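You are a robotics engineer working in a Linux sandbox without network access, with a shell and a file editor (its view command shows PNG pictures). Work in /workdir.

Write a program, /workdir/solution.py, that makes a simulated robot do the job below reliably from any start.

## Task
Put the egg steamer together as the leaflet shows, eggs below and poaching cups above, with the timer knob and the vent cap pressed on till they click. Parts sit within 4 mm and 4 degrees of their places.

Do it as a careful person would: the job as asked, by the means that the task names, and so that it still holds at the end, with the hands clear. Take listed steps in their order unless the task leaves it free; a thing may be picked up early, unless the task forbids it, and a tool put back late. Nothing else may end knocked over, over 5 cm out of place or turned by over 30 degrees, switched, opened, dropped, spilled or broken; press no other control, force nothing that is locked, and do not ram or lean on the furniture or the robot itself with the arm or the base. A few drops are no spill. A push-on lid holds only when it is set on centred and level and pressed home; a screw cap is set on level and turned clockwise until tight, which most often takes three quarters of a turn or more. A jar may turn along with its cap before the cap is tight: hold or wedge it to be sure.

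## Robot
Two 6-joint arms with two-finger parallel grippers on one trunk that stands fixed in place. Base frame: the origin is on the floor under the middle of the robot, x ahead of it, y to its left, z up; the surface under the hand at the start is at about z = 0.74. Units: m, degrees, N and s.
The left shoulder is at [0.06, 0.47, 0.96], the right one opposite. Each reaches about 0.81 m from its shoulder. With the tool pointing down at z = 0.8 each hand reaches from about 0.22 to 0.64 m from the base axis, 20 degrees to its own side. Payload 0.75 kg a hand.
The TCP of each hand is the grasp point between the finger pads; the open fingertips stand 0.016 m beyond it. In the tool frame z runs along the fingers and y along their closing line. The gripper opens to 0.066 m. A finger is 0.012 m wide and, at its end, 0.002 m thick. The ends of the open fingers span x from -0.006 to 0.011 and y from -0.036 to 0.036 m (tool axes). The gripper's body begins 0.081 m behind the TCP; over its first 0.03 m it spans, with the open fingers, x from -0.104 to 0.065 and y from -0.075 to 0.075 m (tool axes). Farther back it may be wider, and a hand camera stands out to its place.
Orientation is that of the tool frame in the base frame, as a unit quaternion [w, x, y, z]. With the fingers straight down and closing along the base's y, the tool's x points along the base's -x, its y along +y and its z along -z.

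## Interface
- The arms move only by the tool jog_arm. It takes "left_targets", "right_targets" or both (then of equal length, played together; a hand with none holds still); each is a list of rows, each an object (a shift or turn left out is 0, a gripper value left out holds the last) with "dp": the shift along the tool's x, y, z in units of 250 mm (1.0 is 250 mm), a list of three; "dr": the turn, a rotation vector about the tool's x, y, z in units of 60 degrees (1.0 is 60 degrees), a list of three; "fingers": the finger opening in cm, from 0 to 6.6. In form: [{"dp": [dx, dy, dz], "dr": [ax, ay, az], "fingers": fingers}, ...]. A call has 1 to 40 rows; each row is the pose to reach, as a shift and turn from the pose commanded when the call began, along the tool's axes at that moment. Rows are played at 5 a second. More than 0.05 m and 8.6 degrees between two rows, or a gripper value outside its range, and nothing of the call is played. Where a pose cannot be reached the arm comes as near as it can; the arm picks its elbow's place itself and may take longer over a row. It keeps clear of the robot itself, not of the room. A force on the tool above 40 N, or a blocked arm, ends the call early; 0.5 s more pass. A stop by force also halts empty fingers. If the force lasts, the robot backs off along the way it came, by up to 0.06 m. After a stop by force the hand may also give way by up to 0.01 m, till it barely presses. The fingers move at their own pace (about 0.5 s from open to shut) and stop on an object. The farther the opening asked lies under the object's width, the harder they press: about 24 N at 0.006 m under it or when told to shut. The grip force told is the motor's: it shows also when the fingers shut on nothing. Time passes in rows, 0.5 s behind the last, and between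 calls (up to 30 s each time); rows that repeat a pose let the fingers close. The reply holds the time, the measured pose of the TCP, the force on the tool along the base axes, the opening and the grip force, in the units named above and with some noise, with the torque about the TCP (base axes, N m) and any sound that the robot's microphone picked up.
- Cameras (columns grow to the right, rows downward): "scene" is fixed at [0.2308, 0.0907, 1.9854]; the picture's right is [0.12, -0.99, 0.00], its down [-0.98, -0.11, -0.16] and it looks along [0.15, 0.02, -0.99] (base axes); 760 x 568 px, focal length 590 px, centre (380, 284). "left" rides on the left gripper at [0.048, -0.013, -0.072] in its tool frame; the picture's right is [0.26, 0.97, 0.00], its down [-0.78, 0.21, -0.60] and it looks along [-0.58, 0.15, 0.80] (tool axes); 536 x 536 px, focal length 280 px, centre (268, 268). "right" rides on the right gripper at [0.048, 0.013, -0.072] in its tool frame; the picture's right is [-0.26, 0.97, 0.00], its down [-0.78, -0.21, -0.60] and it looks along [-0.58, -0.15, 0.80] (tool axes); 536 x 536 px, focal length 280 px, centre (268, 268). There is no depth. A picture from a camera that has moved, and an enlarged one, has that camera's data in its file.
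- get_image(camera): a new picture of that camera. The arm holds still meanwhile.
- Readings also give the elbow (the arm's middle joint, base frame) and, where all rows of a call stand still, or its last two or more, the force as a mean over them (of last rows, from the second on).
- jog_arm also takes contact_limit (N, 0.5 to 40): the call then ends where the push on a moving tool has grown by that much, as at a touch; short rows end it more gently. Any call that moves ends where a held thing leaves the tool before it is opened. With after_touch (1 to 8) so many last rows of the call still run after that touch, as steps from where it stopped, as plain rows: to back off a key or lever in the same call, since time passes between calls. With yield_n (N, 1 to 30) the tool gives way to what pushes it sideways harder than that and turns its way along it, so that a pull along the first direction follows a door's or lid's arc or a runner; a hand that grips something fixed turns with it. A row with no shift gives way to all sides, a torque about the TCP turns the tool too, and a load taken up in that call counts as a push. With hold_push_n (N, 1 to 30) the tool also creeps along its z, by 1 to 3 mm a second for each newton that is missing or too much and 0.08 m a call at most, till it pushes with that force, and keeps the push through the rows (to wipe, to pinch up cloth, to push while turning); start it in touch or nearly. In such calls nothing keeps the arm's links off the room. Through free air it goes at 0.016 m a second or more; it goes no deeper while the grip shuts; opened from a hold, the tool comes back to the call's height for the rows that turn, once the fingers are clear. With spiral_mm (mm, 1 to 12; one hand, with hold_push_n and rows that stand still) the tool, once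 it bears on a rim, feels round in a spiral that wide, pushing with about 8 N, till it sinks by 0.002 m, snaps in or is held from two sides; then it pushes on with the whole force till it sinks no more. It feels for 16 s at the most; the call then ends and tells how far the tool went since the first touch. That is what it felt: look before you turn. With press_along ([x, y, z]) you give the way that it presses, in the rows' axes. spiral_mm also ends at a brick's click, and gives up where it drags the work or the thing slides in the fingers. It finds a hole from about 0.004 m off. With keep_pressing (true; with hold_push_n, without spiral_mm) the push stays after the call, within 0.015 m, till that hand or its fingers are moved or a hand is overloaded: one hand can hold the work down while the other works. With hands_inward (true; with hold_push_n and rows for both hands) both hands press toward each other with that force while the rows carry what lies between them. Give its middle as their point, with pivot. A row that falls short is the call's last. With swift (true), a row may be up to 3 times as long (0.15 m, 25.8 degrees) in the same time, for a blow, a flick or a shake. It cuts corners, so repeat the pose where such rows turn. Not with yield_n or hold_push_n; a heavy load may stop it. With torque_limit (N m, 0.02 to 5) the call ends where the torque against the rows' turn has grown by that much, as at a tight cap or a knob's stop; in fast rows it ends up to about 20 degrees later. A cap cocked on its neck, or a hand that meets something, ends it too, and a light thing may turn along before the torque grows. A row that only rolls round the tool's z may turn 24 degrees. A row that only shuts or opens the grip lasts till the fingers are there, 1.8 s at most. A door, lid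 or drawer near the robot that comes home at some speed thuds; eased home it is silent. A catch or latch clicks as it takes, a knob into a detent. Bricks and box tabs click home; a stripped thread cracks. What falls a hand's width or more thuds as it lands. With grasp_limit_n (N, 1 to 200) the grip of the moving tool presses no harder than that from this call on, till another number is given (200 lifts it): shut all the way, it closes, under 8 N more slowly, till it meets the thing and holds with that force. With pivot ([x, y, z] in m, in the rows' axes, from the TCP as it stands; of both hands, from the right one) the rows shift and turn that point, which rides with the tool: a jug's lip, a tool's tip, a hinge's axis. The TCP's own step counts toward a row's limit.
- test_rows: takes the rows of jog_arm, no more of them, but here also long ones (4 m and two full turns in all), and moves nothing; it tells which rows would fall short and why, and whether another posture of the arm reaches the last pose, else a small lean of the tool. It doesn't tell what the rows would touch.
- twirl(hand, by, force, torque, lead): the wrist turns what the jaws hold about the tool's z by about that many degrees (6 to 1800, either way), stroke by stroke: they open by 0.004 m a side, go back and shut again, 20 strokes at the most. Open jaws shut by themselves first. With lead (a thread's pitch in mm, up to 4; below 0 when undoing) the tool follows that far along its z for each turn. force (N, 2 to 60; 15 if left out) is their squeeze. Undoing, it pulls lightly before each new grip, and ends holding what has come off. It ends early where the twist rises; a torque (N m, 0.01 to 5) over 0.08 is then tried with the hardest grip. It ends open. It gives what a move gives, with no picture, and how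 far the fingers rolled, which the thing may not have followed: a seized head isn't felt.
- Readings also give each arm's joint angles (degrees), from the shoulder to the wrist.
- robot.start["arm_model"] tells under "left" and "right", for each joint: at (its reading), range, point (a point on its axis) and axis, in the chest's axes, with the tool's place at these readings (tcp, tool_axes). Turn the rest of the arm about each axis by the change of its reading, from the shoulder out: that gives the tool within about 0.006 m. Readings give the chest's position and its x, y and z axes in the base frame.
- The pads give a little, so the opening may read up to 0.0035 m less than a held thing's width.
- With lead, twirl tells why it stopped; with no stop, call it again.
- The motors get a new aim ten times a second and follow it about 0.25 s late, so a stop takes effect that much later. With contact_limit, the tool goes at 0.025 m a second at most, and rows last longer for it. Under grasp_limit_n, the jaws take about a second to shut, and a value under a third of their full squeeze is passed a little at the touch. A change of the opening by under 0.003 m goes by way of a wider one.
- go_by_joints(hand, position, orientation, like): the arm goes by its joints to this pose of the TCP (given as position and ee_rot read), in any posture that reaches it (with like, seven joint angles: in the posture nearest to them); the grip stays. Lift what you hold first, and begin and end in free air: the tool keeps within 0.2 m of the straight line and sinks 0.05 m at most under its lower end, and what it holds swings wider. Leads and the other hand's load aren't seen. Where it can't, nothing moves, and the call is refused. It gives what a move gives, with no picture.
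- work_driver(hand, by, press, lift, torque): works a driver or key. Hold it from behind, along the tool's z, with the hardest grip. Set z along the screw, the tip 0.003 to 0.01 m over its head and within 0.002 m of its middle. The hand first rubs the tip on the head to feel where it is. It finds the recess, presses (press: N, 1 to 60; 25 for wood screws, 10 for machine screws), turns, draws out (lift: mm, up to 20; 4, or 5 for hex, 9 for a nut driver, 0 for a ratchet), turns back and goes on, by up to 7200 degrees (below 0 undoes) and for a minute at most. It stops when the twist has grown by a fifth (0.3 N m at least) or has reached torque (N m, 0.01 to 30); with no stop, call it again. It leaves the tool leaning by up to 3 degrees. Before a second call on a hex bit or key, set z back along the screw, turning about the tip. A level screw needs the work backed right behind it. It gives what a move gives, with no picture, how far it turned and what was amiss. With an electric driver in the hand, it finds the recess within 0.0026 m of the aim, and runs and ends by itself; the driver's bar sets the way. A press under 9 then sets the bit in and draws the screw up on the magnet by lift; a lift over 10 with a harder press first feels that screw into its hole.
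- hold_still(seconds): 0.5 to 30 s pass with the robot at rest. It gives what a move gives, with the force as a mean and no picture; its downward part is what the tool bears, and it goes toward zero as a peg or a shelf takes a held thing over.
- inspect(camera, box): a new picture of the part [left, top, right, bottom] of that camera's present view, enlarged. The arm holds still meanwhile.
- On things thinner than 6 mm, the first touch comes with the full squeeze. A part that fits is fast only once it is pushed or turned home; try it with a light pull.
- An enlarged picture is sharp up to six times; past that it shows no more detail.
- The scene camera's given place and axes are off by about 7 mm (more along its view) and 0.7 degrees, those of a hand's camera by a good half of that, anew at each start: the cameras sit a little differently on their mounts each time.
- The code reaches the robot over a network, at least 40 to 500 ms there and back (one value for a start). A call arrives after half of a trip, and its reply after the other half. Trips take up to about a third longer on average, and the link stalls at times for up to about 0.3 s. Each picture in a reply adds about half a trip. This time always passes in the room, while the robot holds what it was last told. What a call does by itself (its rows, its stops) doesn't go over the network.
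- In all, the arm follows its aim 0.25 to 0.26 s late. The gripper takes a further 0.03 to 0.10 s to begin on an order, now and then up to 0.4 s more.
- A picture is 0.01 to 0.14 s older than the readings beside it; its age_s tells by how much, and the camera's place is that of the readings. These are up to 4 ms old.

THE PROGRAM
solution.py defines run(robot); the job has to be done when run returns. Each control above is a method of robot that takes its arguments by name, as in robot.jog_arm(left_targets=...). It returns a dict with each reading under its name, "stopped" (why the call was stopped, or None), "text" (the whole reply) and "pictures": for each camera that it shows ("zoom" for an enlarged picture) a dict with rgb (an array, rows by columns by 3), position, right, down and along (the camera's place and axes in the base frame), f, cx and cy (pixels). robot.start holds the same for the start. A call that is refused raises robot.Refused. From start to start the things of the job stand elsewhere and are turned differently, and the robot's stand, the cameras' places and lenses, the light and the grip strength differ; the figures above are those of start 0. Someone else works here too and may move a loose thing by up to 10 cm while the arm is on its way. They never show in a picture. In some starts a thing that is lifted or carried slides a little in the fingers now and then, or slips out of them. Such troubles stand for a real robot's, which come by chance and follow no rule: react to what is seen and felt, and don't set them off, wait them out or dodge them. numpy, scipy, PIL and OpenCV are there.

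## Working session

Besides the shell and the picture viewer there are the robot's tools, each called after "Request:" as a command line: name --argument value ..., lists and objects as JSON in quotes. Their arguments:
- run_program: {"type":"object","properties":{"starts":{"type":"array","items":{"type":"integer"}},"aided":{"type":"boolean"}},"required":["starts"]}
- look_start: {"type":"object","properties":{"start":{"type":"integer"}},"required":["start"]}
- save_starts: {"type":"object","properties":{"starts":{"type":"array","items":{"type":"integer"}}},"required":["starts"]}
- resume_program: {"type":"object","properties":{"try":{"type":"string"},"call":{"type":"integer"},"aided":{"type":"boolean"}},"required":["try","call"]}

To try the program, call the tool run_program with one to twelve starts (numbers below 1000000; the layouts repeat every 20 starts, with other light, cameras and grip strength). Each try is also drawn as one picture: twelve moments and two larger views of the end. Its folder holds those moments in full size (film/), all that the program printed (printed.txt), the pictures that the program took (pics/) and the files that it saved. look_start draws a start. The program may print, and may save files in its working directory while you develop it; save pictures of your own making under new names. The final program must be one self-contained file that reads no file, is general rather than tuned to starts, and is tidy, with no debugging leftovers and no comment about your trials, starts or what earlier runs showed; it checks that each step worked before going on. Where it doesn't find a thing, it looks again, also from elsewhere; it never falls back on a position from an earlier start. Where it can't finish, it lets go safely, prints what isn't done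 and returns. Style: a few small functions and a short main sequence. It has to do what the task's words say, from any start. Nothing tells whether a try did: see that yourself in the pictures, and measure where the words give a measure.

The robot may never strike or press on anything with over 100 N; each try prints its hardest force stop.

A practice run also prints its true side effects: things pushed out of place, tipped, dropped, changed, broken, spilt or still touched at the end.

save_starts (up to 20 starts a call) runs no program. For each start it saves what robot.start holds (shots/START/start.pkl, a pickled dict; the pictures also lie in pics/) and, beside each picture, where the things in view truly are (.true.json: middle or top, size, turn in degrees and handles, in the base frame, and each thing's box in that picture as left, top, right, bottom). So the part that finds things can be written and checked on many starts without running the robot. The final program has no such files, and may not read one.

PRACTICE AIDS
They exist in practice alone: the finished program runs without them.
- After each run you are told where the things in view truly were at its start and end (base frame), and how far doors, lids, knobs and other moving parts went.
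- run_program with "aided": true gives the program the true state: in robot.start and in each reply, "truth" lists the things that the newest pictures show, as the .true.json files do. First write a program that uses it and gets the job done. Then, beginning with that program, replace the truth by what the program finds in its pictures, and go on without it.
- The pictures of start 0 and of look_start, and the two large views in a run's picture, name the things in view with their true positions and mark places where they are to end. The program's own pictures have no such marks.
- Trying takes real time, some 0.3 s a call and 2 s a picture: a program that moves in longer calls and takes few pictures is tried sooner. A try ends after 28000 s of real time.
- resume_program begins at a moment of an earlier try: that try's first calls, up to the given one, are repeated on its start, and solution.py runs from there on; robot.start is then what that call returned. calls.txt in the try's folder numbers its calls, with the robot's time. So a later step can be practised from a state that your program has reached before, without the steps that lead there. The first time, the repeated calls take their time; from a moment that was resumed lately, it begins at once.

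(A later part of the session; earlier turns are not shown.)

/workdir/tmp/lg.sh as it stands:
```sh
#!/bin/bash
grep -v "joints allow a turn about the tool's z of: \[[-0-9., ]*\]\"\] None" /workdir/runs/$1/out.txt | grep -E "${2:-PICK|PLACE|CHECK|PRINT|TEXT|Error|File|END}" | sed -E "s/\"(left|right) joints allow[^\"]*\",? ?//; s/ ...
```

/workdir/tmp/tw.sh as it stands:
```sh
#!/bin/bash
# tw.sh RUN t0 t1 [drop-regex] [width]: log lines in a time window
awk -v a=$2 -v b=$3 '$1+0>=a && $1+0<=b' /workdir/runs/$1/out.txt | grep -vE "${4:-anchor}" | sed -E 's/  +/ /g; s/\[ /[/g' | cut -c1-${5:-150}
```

```bash
cd /workdir; tmp/tw.sh 019_start22 1637 1665 "anchor|misfit" 150; echo; tmp/tw.sh 019_start22 1274 1320 "anchor|misfit" 150; echo; tmp/lg.sh 019_start34 "" 120 | head -24;  grep -h Setback runs/019*/out.txt runs/020*/out.txt | sed -E 's/.*Setback: //; s/row [0-9]+//' | sort | uniq -c | sort -rn | cut -c1-120
```

```text
1637.9 refit egg True 0.77 [87. 64. 77.] moved [0.1 0.5 0. -0.1 -0. 0. ] err [0.4 0.3 0.8] tilt 0.4/0 [426, 427, 428] d152
1637.9 refit egg True 0.70 [81. 52. 72.] moved [0.1 0.5 -0. -0.1 0.3 0. ] err [-0.4 -0.1 0.6] tilt 1.3/1 [426, 427, 428] d153
1637.9 refit egg True 0.73 [85. 64. 66.] moved [0.1 -0.5 -1.2 1. 0.8 -0. ] err [0.4 0. 0.7] tilt 2.3/3 [426, 427, 428] d154
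1637.9 CHECK egg True [1.4 1.7 3. ]
1637.9 PICK egg right [485. -4. 814.] tilt 4 lean 17 call 915 cpu 381
1650.9 refit egg True 0.83 [83.] moved [-0.4 0.9 0.7 -0.5 0.4 0. ] [429] d155
1654.1 land 1 miss [0.1 -0.5 -0.1] q [49. 57. 43. -5. 62. 11.]
1655.3 sunk [0. -0.6 -0. ] F [1.4, -0.3, 1.9]
1656.9 grip 0 ->38.9 17.4
1658.8 PRINT Setback: there is no way to move the egg
1658.8 withdraw from [482.2 -5.4 835.2] F [0.1, 0.4, -2.9]
1663.1 PRINT Setback: there is no way to move the egg
1663.1 withdraw from [482. -6.4 874.7] F [3.8, 4.0, -0.7]

1274.9 PLACE egg seat [576. 25. 786.] tilt 0 lean 54 call 682
1278.0 refit egg False 0.32 [35. 35. 23.] moved [1.3 -1.2 -9. 22. 5.4 0.3] err [0.1 -0.8 3.8] tilt 23.0/1 [328, 329, 330] d115
1278.0 PRINT Setback: the egg has slipped
1278.0 withdraw from [575.6 34.8 834.1] F [0.1, 0.7, 0.1]
1283.5 PLACE egg seat [576. 25. 786.] tilt 0 lean 54 call 688
1285.3 refit egg True 0.37 [31. 40. 43.] moved [0.5 -1.4 -8.5 17.9 -7.3 0.9] err [-0.7 -1.5 4.7] tilt 19.5/1 [331, 332, 333] d116
1285.3 aim miss [1.9 8.5 8.5] [18.2 -7. 1.6]
1290.9 land 1 miss [7.7 2.1 13.6] q [-24. 67. 46. -83. 61. -82.]
1290.9 PRINT Setback: the hand does not settle
1290.9 withdraw from [583. 38.5 841.7] F [-7.3, 4.7, 10.6]
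1293.3 PLACE egg rest [273. 354. 774.] tilt 95 lean 24 call 695
1309.1 refit egg True 0.75 [77. 73. 69.] moved [-8.5 0.2 0.9 1.2 -17.8 10.6] err [-0.1 1.3 0.4] tilt 77.4/75 [334, 335, 336] d117
1309.1 aim miss [-7.9 -3.4 10.7] [2.8 -17.5 10.8]
1313.2 land 1 miss [0.6 0.3 0.2] q [-14. 37. 104. -12. 82. 173.]
1313.2 refit egg True 0.67 [59. 76. 65.] moved [0.1 -0.3 0.3 0. -1. 0.1] err [-0.4 0.6 0.5] tilt 94.1/92 [337, 338, 339] d118
1313.2 aim miss [0.7 -0.1 6. ] [0. -0.9 0.1]
1315.5 sunk [0.8 0.2 0.2] F [-3.6, -0.3, 1.8]
1316.5 sunk [0.6 0.4 0.7] F [-3.5, 0.4, 0.9]
1317.5 relaxed [0.7 0.4 -0.1] [0. -1. 0.1]
1318.8 grip 60 ->60.2 0.1
1318.8 PRINT Setback: a pose is out of reach
1318.8 withdraw from [319.7 353.8 775.4] F [1.1, -0.5, -0.9]

 177.6 PICK knob right [310. -223. 757.] tilt 27 lean 39 call 116 cpu 79
 233.9 PLACE knob rest [417. -114. 780.] tilt 90 lean 24 call 123
 261.9 PICK knob left [417. -103. 770.] tilt 105 lean 39 call 141 cpu 90
 284.3 PLACE knob seat [642. -19. 774.] tilt 0 lean 66 call 148
 319.4 CHECK knob True [1.]
 339.3 TEXT 179 jog_arm ['heard: snap'] None
 350.7 CHECK knob True [0.9]
 350.7 PICK beaker left [510. 148. 771.] tilt 0 lean 36 call 189 cpu 98
 369.9 PLACE beaker seat [581. -5. 762.] tilt 0 lean 36 call 196
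 399.4 CHECK beaker True [0.7]
 399.4 PICK cup right [331. -121. 766.] tilt 0 lean 0 call 219 cpu 107
 420.4 PRINT Setback: the fingers missed the cup
 429.7 PICK cup right [355. -62. 766.] tilt 0 lean 0 call 237 cpu 116
 454.3 PLACE cup rest [487. -233. 740.] tilt 0 lean 0 call 244
 480.0 PICK rack left [407. 308. 770.] tilt 0 lean 24 call 266 cpu 123
 499.8 PLACE rack rest [363. -127. 750.] tilt 0 lean 24 call 273
 532.3 PICK rack right [364. -130. 770.] tilt 0 lean 16 call 299 cpu 136
 556.7 PLACE rack seat [583. -137. 780.] tilt 0 lean 16 call 306
 584.2 CHECK rack True [1.8]
 584.2 PICK egg right [410. 94. 781.] tilt 1 lean 29 call 327 cpu 150
 608.4 PLACE egg seat [630. -116. 786.] tilt 0 lean 30 call 334
 640.8 CHECK egg True [1.3]
 640.8 PICK egg right [412. 28. 781.] tilt 1 lean 31 call 356 cpu 161
 664.2 PLACE egg seat [579. -86. 786.] tilt 0 lean 30 call 364
     17 the hand does not settle
     15 the egg does not go in
      8 the lid does not go in
      7 the tier does not go in
      6 there is no way to move the egg
      5 the cup does not go in
      4 a pose is out of reach
      3 the ring does not go in
      2 the knob does not go in
      1 the rack does not go in
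      1 the knob does not line up
      1 the fingers missed the cup
      1 the egg is not where it was
      1 the egg has slipped
      1 the cap does not line up
      1 stopped in  (right hand): the held thing left the tool; the commanded pose is now the measured one
```

```bash
cd /workdir; ls; wc -l dev/*.py; cat mk.sh
```

```text
dev
mk.sh
pics
runs
shots
solution.py
start0
tmp
   106 dev/a_math.py
   159 dev/b_shape.py
   118 dev/c_parts.py
   220 dev/d_vision.py
   260 dev/e_arm.py
    86 dev/f_room.py
   130 dev/g_sight.py
   135 dev/h_find.py
   139 dev/i_bench.py
   242 dev/j_plan.py
   235 dev/k_act.py
    31 dev/x1.py
    60 dev/x10.py
    24 dev/x11.py
    31 dev/x2.py
    21 dev/x3.py
    74 dev/x4.py
    22 dev/x5.py
    15 dev/x6.py
    46 dev/x7.py
    16 dev/x8.py
    22 dev/x9.py
    56 dev/x_lib.py
   120 dev/z_debug.py
  2368 total
#!/bin/bash
cd /workdir; if [ "$1" = final ]; then cat dev/[a-w]_*.py > solution.py; else cat dev/[a-w]_*.py dev/z_debug.py $2 > solution.py; fi; python -c "import ast;ast.parse(open('/workdir/solution.py').read())"; wc -l solution.py
```

```bash
cd /workdir; cat dev/a_math.py dev/b_shape.py dev/c_parts.py
```

```text
"""Assembles the egg steamer in the leaflet's order. Lengths are in mm, angles in degrees."""
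import collections
import contextlib
import functools
import itertools
import re

import cv2
import numpy as np
from scipy.linalg import block_diag
from scipy.spatial import ConvexHull
from scipy.spatial.transform import Rotation

# ---------------------------------------------------------------- poses

UP = np.array([0.0, 0.0, 1.0])
norm = np.linalg.norm


def unit(v):
    return v / np.maximum(norm(v, axis=-1, keepdims=True), 1e-9)


def turn(vector):
    """Pose that turns about a rotation vector."""
    pose = np.eye(4)
    pose[:3, :3] = cv2.Rodrigues(np.radians(np.asarray(vector, float)))[0]
    return pose


def shift(*vector):
    pose = np.eye(4)
    pose[:3, 3] = np.ravel(vector)
    return pose


def rot_y(angle):
    return turn([0, angle, 0])


def rot_z(angle):
    return turn([0, 0, angle])


def inv(pose):
    back = np.eye(4)
    back[:3, :3] = pose[:3, :3].T
    back[:3, 3] = -pose[:3, 3] @ pose[:3, :3]
    return back


def apply(pose, points):
    return np.asarray(points) @ pose[:3, :3].T + pose[:3, 3]


def from_twist(twist):
    """Pose from a shift (first three) and a rotation vector (last three)."""
    return shift(twist[:3]) @ turn(twist[3:])


def to_twist(pose):
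    return np.r_[pose[:3, 3], Rotation.from_matrix(pose[:3, :3]).as_rotvec(degrees=True)]


def between(a, b, share):
    step = to_twist(inv(a) @ b)
    return a @ from_twist(step * share)


def angle_between(a, b):
    return np.degrees(np.arctan2(norm(np.cross(a, b)), np.dot(a, b)))


def swing(a, b):
    """Shortest turn that takes direction a to direction b."""
    return turn(unit(np.cross(a, b) + [1e-8, 0, 0]) * angle_between(a, b))


def heading(v):
    return np.degrees(np.arctan2(v[1], v[0]))


def polar(radius, angle, z=0.0):
    a = np.radians(angle)
    return np.stack(np.broadcast_arrays(radius * np.cos(a), radius * np.sin(a), z), -1)


def tilt(pose):
    return angle_between(pose[:3, 2], UP)


def circle(radius, count, z=0.0):
    return polar(radius, np.arange(count) * 360 / count, z)


def subdivided(corners, pitch):
    """A polyline with points put in so that no coordinate steps by more than pitch."""
    corners = np.array(corners, float)
    pieces = [np.linspace(a, b, int(np.max(np.abs(b - a) / pitch)) + 2)[1:] for a, b in zip(corners, corners[1:])]
    return np.vstack([corners[:1], *pieces])


def eased(count):
    return (1 - np.cos(np.pi * np.arange(1, count + 1) / count)) / 2


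# ---------------------------------------------------------------- shapes

class Lathe:
    """Solid of revolution from a closed (radius, height) outline, kept as a distance table."""
    CELL = 0.2
    PAD = 25.0

    def __init__(self, outline, at=(0, 0)):
        outline = np.array(outline, float)
        self.at = np.array(at, float)
        self.low = np.array([0.0, outline[:, 1].min() - self.PAD])
        self.high = outline.max(0) + self.PAD
        columns, rows = ((self.high - self.low) / self.CELL).astype(int) + 2
        solid = np.zeros((rows, columns), np.uint8)
        cv2.fillPoly(solid, [np.int32((outline - self.low) / self.CELL * 16)], 1, shift=4)
        self.table = self.CELL * (cv2.distanceTransform(1 - solid, cv2.DIST_L2, 0)
                                  - cv2.distanceTransform(solid, cv2.DIST_L2, 0) + solid)
        pitch = max(7, outline[:, 0].max() / 5)
        corners = cv2.approxPolyDP(np.float32(outline), 0.3, True)[:, 0]
        self.skin = np.vstack([circle(r, int(2 * np.pi * r / pitch) + 1, z) + [*at, 0]
                               for r, z in subdivided([*corners, corners[0]], 1.5 * pitch)[1:]])

    def __call__(self, p):
        r, z = np.hypot(p[..., 0] - self.at[0], p[..., 1] - self.at[1]), p[..., 2]
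        near_r, near_z = np.minimum(r, self.high[0]), np.clip(z, self.low[1], self.high[1])
        row = ((near_z - self.low[1]) / self.CELL + 0.5).astype(int)
        column = (near_r / self.CELL + 0.5).astype(int)
        return self.table[row, column] + np.hypot(r - near_r, z - near_z)


class Block:
    """Convex solid through rectangular sections (z, x0, x1, y0, y1)."""

    def __init__(self, sections, pitch=50):
        corners = [(x, y, z) for z, x0, x1, y0, y1 in sections for x in (x0, x1) for y in (y0, y1)]
        self.planes = np.unique(ConvexHull(corners).equations.round(4), axis=0)
        self.skin = np.vstack([subdivided([(x0, y0, z), (x1, y0, z), (x1, y1, z), (x0, y1, z), (x0, y0, z)], pitch)[1:]
                               for z, x0, x1, y0, y1 in subdivided(sections, pitch)])

    def __call__(self, p):
        return (p @ self.planes[:, :3].T + self.planes[:, 3]).max(-1)


def box(xs, ys, zs, pitch=50):
    return Block([(z, *xs, *ys) for z in zs], pitch)


def rod(radius, bottom, top, at=(0, 0)):
    return Lathe([(0, bottom), (radius, bottom), (radius, top), (0, top)], at)


# An edge maps the eye's place to rows of: point, tangent, outward direction, colour cue.
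# The cue weighs the step in log RGB from the outer to the inner side; it has to come out positive.

ANY = (0, 0, 0)
LIGHTER = (6, 6, 6)
REDDER = (5, -5, 0)
BLUER = (-8, 0, 8)
GREYER = (-16, 0, 16)


def edge_rows(points, tangents, outward, cue):
    return np.hstack(np.broadcast_arrays(points, tangents, outward, np.array(cue, float)))


def rim(radius, z, cue, out=(1, 0), at=(0, 0)):
    """A level circle; out is its outward direction as (radial, vertical)."""
    angles = np.linspace(0, 360, int(14 * np.sqrt(round(radius))), endpoint=False)
    rows = edge_rows(polar(radius, angles, z) + [at[0], at[1], 0], polar(1, angles + 90),
                     polar(out[0], angles, out[1]), cue)
    return lambda eye: rows


def hole(radius, z, cue, at=(0, 0)):
    return rim(radius, z, cue, (-1, 0), at)


def line(a, b, cue=ANY, out=UP):
    a, b = np.array(a, float), np.array(b, float)
    count = int(3 * np.sqrt(round(norm(b - a)))) + 1
    rows = edge_rows(a + (np.arange(count)[:, None] + 0.5) / count * (b - a), unit(b - a), out, cue)
    return lambda eye: rows


def flanks(radius, bottom, top, cue, at=(0, 0)):
    """The two contour lines of an upright cylinder."""
    centre = np.array([at[0], at[1], 0.0])

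    def edge(eye):
        eye = eye - centre
        if norm(eye[:2]) < 1.02 * radius:
            return np.empty((0, 12))
        angles = heading(eye) + np.degrees(np.arccos(radius / norm(eye[:2]))) * np.array([1, -1])
        return np.vstack([line(centre + polar(radius, a, bottom), centre + polar(radius, a, top),
                               cue, polar(1, a))(eye) for a in angles])
    return edge


def contour(profile, cue, count=120):
    """The outline of a convex solid of revolution."""
    profile = np.array(profile, float)
    cloud = polar(profile[:, :1], np.arange(0, 360, 4), profile[:, 1:]).reshape(-1, 3)
    middle = cloud.mean(0)

    def edge(eye):
        rays = (cloud - eye) @ swing(UP, middle - eye)[:3, :3]
        flat = np.float32(1000 * rays[:, :2] / np.maximum(rays[:, 2:], 1))
        order = cv2.convexHull(flat, returnPoints=False).ravel()
        order = np.r_[order, order[0]]
        run = np.r_[0, np.cumsum(norm(np.diff(flat[order], axis=0), axis=1))]

        def along(offset):
            stations = (np.arange(count) + offset) % count / count * run[-1]
            return np.stack([np.interp(stations, run, c) for c in cloud[order].T], -1)
        points = along(0)
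        return edge_rows(points, unit(unit(along(0.7) - eye) - unit(along(-0.7) - eye)),
                         unit(points - middle), cue)
    return edge


class Shape:
    """Solids less cuts, with the bold edges that find it in a picture and the details that pin it down."""

    def __init__(self, solids, edges=(), details=(), cuts=(), clear=False):
        self.solids, self.edges, self.details, self.cuts, self.clear = solids, edges, details, cuts, clear
        self.skin = np.vstack([solid.skin for solid in solids])
        self.centre = (self.skin.min(0) + self.skin.max(0)) / 2
        self.radius = norm(self.skin - self.centre, axis=1).max()

    def distance(self, points):
        gap = self.solids[0](points)
        for solid in self.solids[1:]:
            gap = np.minimum(gap, solid(points))
        for cut in self.cuts:
            gap = np.maximum(gap, -cut(points))
        return gap

    def outline(self, eye, rough):
        return np.vstack([edge(eye) for edge in (self.edges if rough else [*self.edges, *self.details])])

    def hides(self, points, eye, margin=-0.3):
        """Which of the points this solid hides from the eye."""
        rays, towards = unit(eye - points), self.centre - points
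        nearest = (rays * towards).sum(1)
        half = np.sqrt(np.maximum((self.radius + 3) ** 2 - (towards ** 2).sum(1) + nearest ** 2, 0))
        run, end = np.maximum(nearest - half, 0.8), np.minimum(nearest + half, norm(eye - points, axis=1) - 15)
        hidden = np.zeros(len(points), bool)
        active = np.flatnonzero((run < end) & (not self.clear))
        for step in range(50):
            if not len(active):
                break
            gap = self.distance(points[active] + rays[active] * run[active, None])
            gap -= np.minimum(margin, 0.2 * run[active] - 0.3 - max(margin, 0))
            hidden[active] = gap < 0
            run[active] += np.maximum(gap, 0.6 + 0.02 * step)
            active = active[(gap >= 0) & (run[active] < end[active])]
        return hidden


# ---------------------------------------------------------------- the kit and the hand

TABLE = 740.0
BOARD = 10.0
WELL, SPINDLE = (128, 34), (128, -30)
RACK_HOLES = polar(50, 18 + 72 * np.arange(5))[:, :2]
TIER_POCKETS = polar(50, 90 * np.arange(4))[:, :2]
HOLDER_HOLES = [(0, 66 * k) for k in range(-2, 3)]
EGG_SINK = 9.7
ARC = np.linspace(0, np.pi, 41)
EGG_PROFILE = np.c_[21.2 * np.sin(ARC) * (1 + 0.088 * np.cos(ARC)), 28.5 * (1 - np.cos(ARC))]


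def frame_lines(xs, ys, z, cue):
    return ([line((x, ys[0], z), (x, ys[1], z), cue, (s, 0, 0)) for x, s in zip(xs, (-1, 1))]
            + [line((xs[0], y, z), (xs[1], y, z), cue, (0, s, 0)) for y, s in zip(ys, (-1, 1))])


def base_shape():
    bowl = Lathe([(0, 3), (91, 3), (91, 65), (86.3, 65), (86.3, 58), (77.7, 58), (77.7, 40.5), (0, 40.5)])
    edges = [rim(91, 65, LIGHTER), hole(86.3, 65, LIGHTER), hole(77.7, 58, ANY), rim(77.7, 40.5, ANY),
             rim(91, 3, ANY), flanks(91, 3, 65, ANY)]
    details = frame_lines((68, 162), (-62, 62), 34, LIGHTER)[1:] + frame_lines((68, 162), (-62, 62), 3, ANY)[1:]
    return Shape([bowl, box((80, 162), (-62, 62), (3, 34)), rod(2.7, 30, 44.2, SPINDLE)], edges,
                 details + [hole(19.15, 34, LIGHTER, WELL)], [rod(19.15, 22, 40, WELL)])


def handle_edges(foot, head, top):
    return [flanks(5.8, foot, head, ANY), contour([(8.8, head), (8.8, top - 1.2), (7.6, top)], ANY, 60)]


def rack_shape():
    body = Lathe([(0, 12), (76, 12), (76, 16), (5.8, 16), (5.8, 48.8), (8.8, 48.8), (8.8, 61.7), (0, 61.7)])
    details = handle_edges(16, 48.8, 61.7) + [hole(16.8, z, ANY, at) for at in RACK_HOLES for z in (12.2, 16)]
    return Shape([body, *[rod(3, 0, 13, at[:2]) for at in polar(67, 54 + 72 * np.arange(5))]],
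                 [contour([(76, 12.2), (76, 16)], ANY, 160)], details, [rod(16.8, -5, 25, at) for at in RACK_HOLES])


def tier_shape():
    body = Lathe([(0, 0), (80.7, 0), (80.7, 7), (91, 7), (91, 18), (86.2, 18), (86.2, 11), (78.5, 11),
                  (78.5, 17), (5.8, 17), (5.8, 42), (8.8, 42), (8.8, 56), (0, 56)])
    edges = [rim(91, 18, LIGHTER), hole(86.2, 18, LIGHTER), rim(78.5, 17, LIGHTER), rim(91, 7, ANY)]
    details = handle_edges(17, 42, 56) + [hole(21.3, 17, LIGHTER, at) for at in TIER_POCKETS]
    return Shape([body], edges, details, [rod(21.3, 11, 25, at) for at in TIER_POCKETS])


def ring_shape():
    edges = [rim(r, z, GREYER, (0, out)) for r in (82, 85) for z, out in ((0, -1), (60, 1))]
    return Shape([Lathe([(82, 0), (85, 0), (85, 60), (82, 60)])], edges + [flanks(85, 0, 60, GREYER)], clear=True)


def lid_shape():
    def dome(radius, top):
        return [(radius, 0), *np.c_[radius * np.cos(ARC[:19]), 30.3 + (top - 30.3) * np.sin(ARC[:19])]]
    body = Lathe(dome(85, 68) + [(15.7, 67), (15.7, 85), (6.2, 85), (6.2, 93), (0, 93), (0, 64)] + dome(82, 64)[::-1])
    edges = [contour(dome(85, 68), GREYER, 200), rim(81.6, 0, GREYER, (0, -1)),
             contour([(15.7, 66.8), (15.7, 85)], ANY), contour([(6.2, 85), (6.2, 92), (5.2, 93)], ANY, 40)]
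    return Shape([body], edges, clear=True)


def vessel_shape(foot, lip, height, cue):
    body = Lathe([(0, 0), (foot, 0), (lip, height), (lip - 1.5, height), (foot - 1.5, 2), (0, 2)])
    profile = [(foot - 1.4, 0), (foot + 0.1, 1.6), (lip, height - 0.7), (lip - 0.5, height)]
    return Shape([body], [contour(profile, cue, 130), hole(lip - 1.5, height - 0.2, LIGHTER)])


def button_shape(radius, height, cue):
    profile = [(radius, 0), (radius, height - 1.2), (radius - 1.2, height)]
    return Shape([Lathe([(0, 0), *profile, (0, height)])], [contour(profile, cue)], [rim(radius - 0.4, height - 0.4, ANY)])


def tray_shape():
    edges = frame_lines((-31, 31), (-165, 165), 22, ANY) + frame_lines((-100, 31), (-272.5, 165.5), BOARD, ANY)
    return Shape([box((-31, 31), (-165, 165), (-22, 22)), box((-100, 31), (-272.5, 165.5), (-22, BOARD))],
                 edges + [hole(16.8, 22, LIGHTER, at) for at in HOLDER_HOLES],
                 cuts=[rod(16.8, BOARD, 30, at) for at in HOLDER_HOLES])


def leaflet_shape():
    sides = [line((0, y, 4.5), (110, y, 195), GREYER, (0, y, 0)) for y in (-210, 210)]
    return Shape([Block([(0, -3, 150, -210, 210), (262, 148, 152, -210, 210)], 200)],
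                 [line((0, -210, 4.5), (0, 210, 4.5), GREYER, (-1, 0, 0)), *sides], clear=True)


SHAPES = {
    "base": base_shape(), "rack": rack_shape(), "tier": tier_shape(), "ring": ring_shape(), "lid": lid_shape(),
    "beaker": vessel_shape(17.8, 20, 60, BLUER), "cup": vessel_shape(19.4, 23.9, 30, REDDER),
    "knob": button_shape(17.9, 20.2, ANY), "cap": button_shape(14, 16, REDDER),
    "egg": Shape([Lathe(EGG_PROFILE)], [contour(EGG_PROFILE, ANY)]), "tray": tray_shape(),
    "board": Shape([box((-194, 194), (-99, 99), (-22, BOARD))], frame_lines((-194, 194), (-99, 99), BOARD, LIGHTER)),
    "leaflet": leaflet_shape(),
    "trunk": Shape([box((-100, 190), (-600, 600), (600, 840), 600)], clear=True),
    "clutter": Shape([box((200, 720), (-620, 620), (TABLE, TABLE + 105), 600)], clear=True),
}
MIDDLE = {"base": 50, "rack": 20, "tier": 17, "ring": 30, "lid": 45, "beaker": 30, "cup": 15, "knob": 10,
          "cap": 8, "egg": 28, "tray": 15, "board": 10, "leaflet": 5, "trunk": 0, "clutter": 0}
SYMMETRY = {"base": 360, "rack": 72, "tier": 90, "tray": 360, "board": 180, "leaflet": 360}  # all others are round

FINGER_TIP = 15.5
FINGER_SLANT = 0.085
FINGER_SECTIONS = ((FINGER_TIP, -2.3, 8.2, 2), (-40, -22.5, 20, 24), (-54, -28, 28, 26.5), (-73, -21, 21, 26.5))
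HAND_BOXES = (((-26, 26), (-78, 78), (-105, -71)), ((26, 67), (-26, 26), (-93, -68)),
              ((-114, -60), (-24, 24), (-140, -88)), ((-60, 22), (-20, 20), (-140, -100)),
              ((-44, 44), (-37, 37), (-245, -138)))
LINK_SHAPE = Shape([box((-32, 32), (-38, 38), (-30, 330), 40)])


@functools.cache
def fingers_shape(opening):
    return Shape([Block([(z, x0, x1, side * (opening / 2 + FINGER_SLANT * (FINGER_TIP - z)), side * (opening / 2 + back))
                         for z, x0, x1, back in FINGER_SECTIONS], 7) for side in (-1, 1)])


@functools.cache
def hand_shape(opening):
    return Shape(fingers_shape(opening).solids + [box(*spans, 15) for spans in HAND_BOXES])
```

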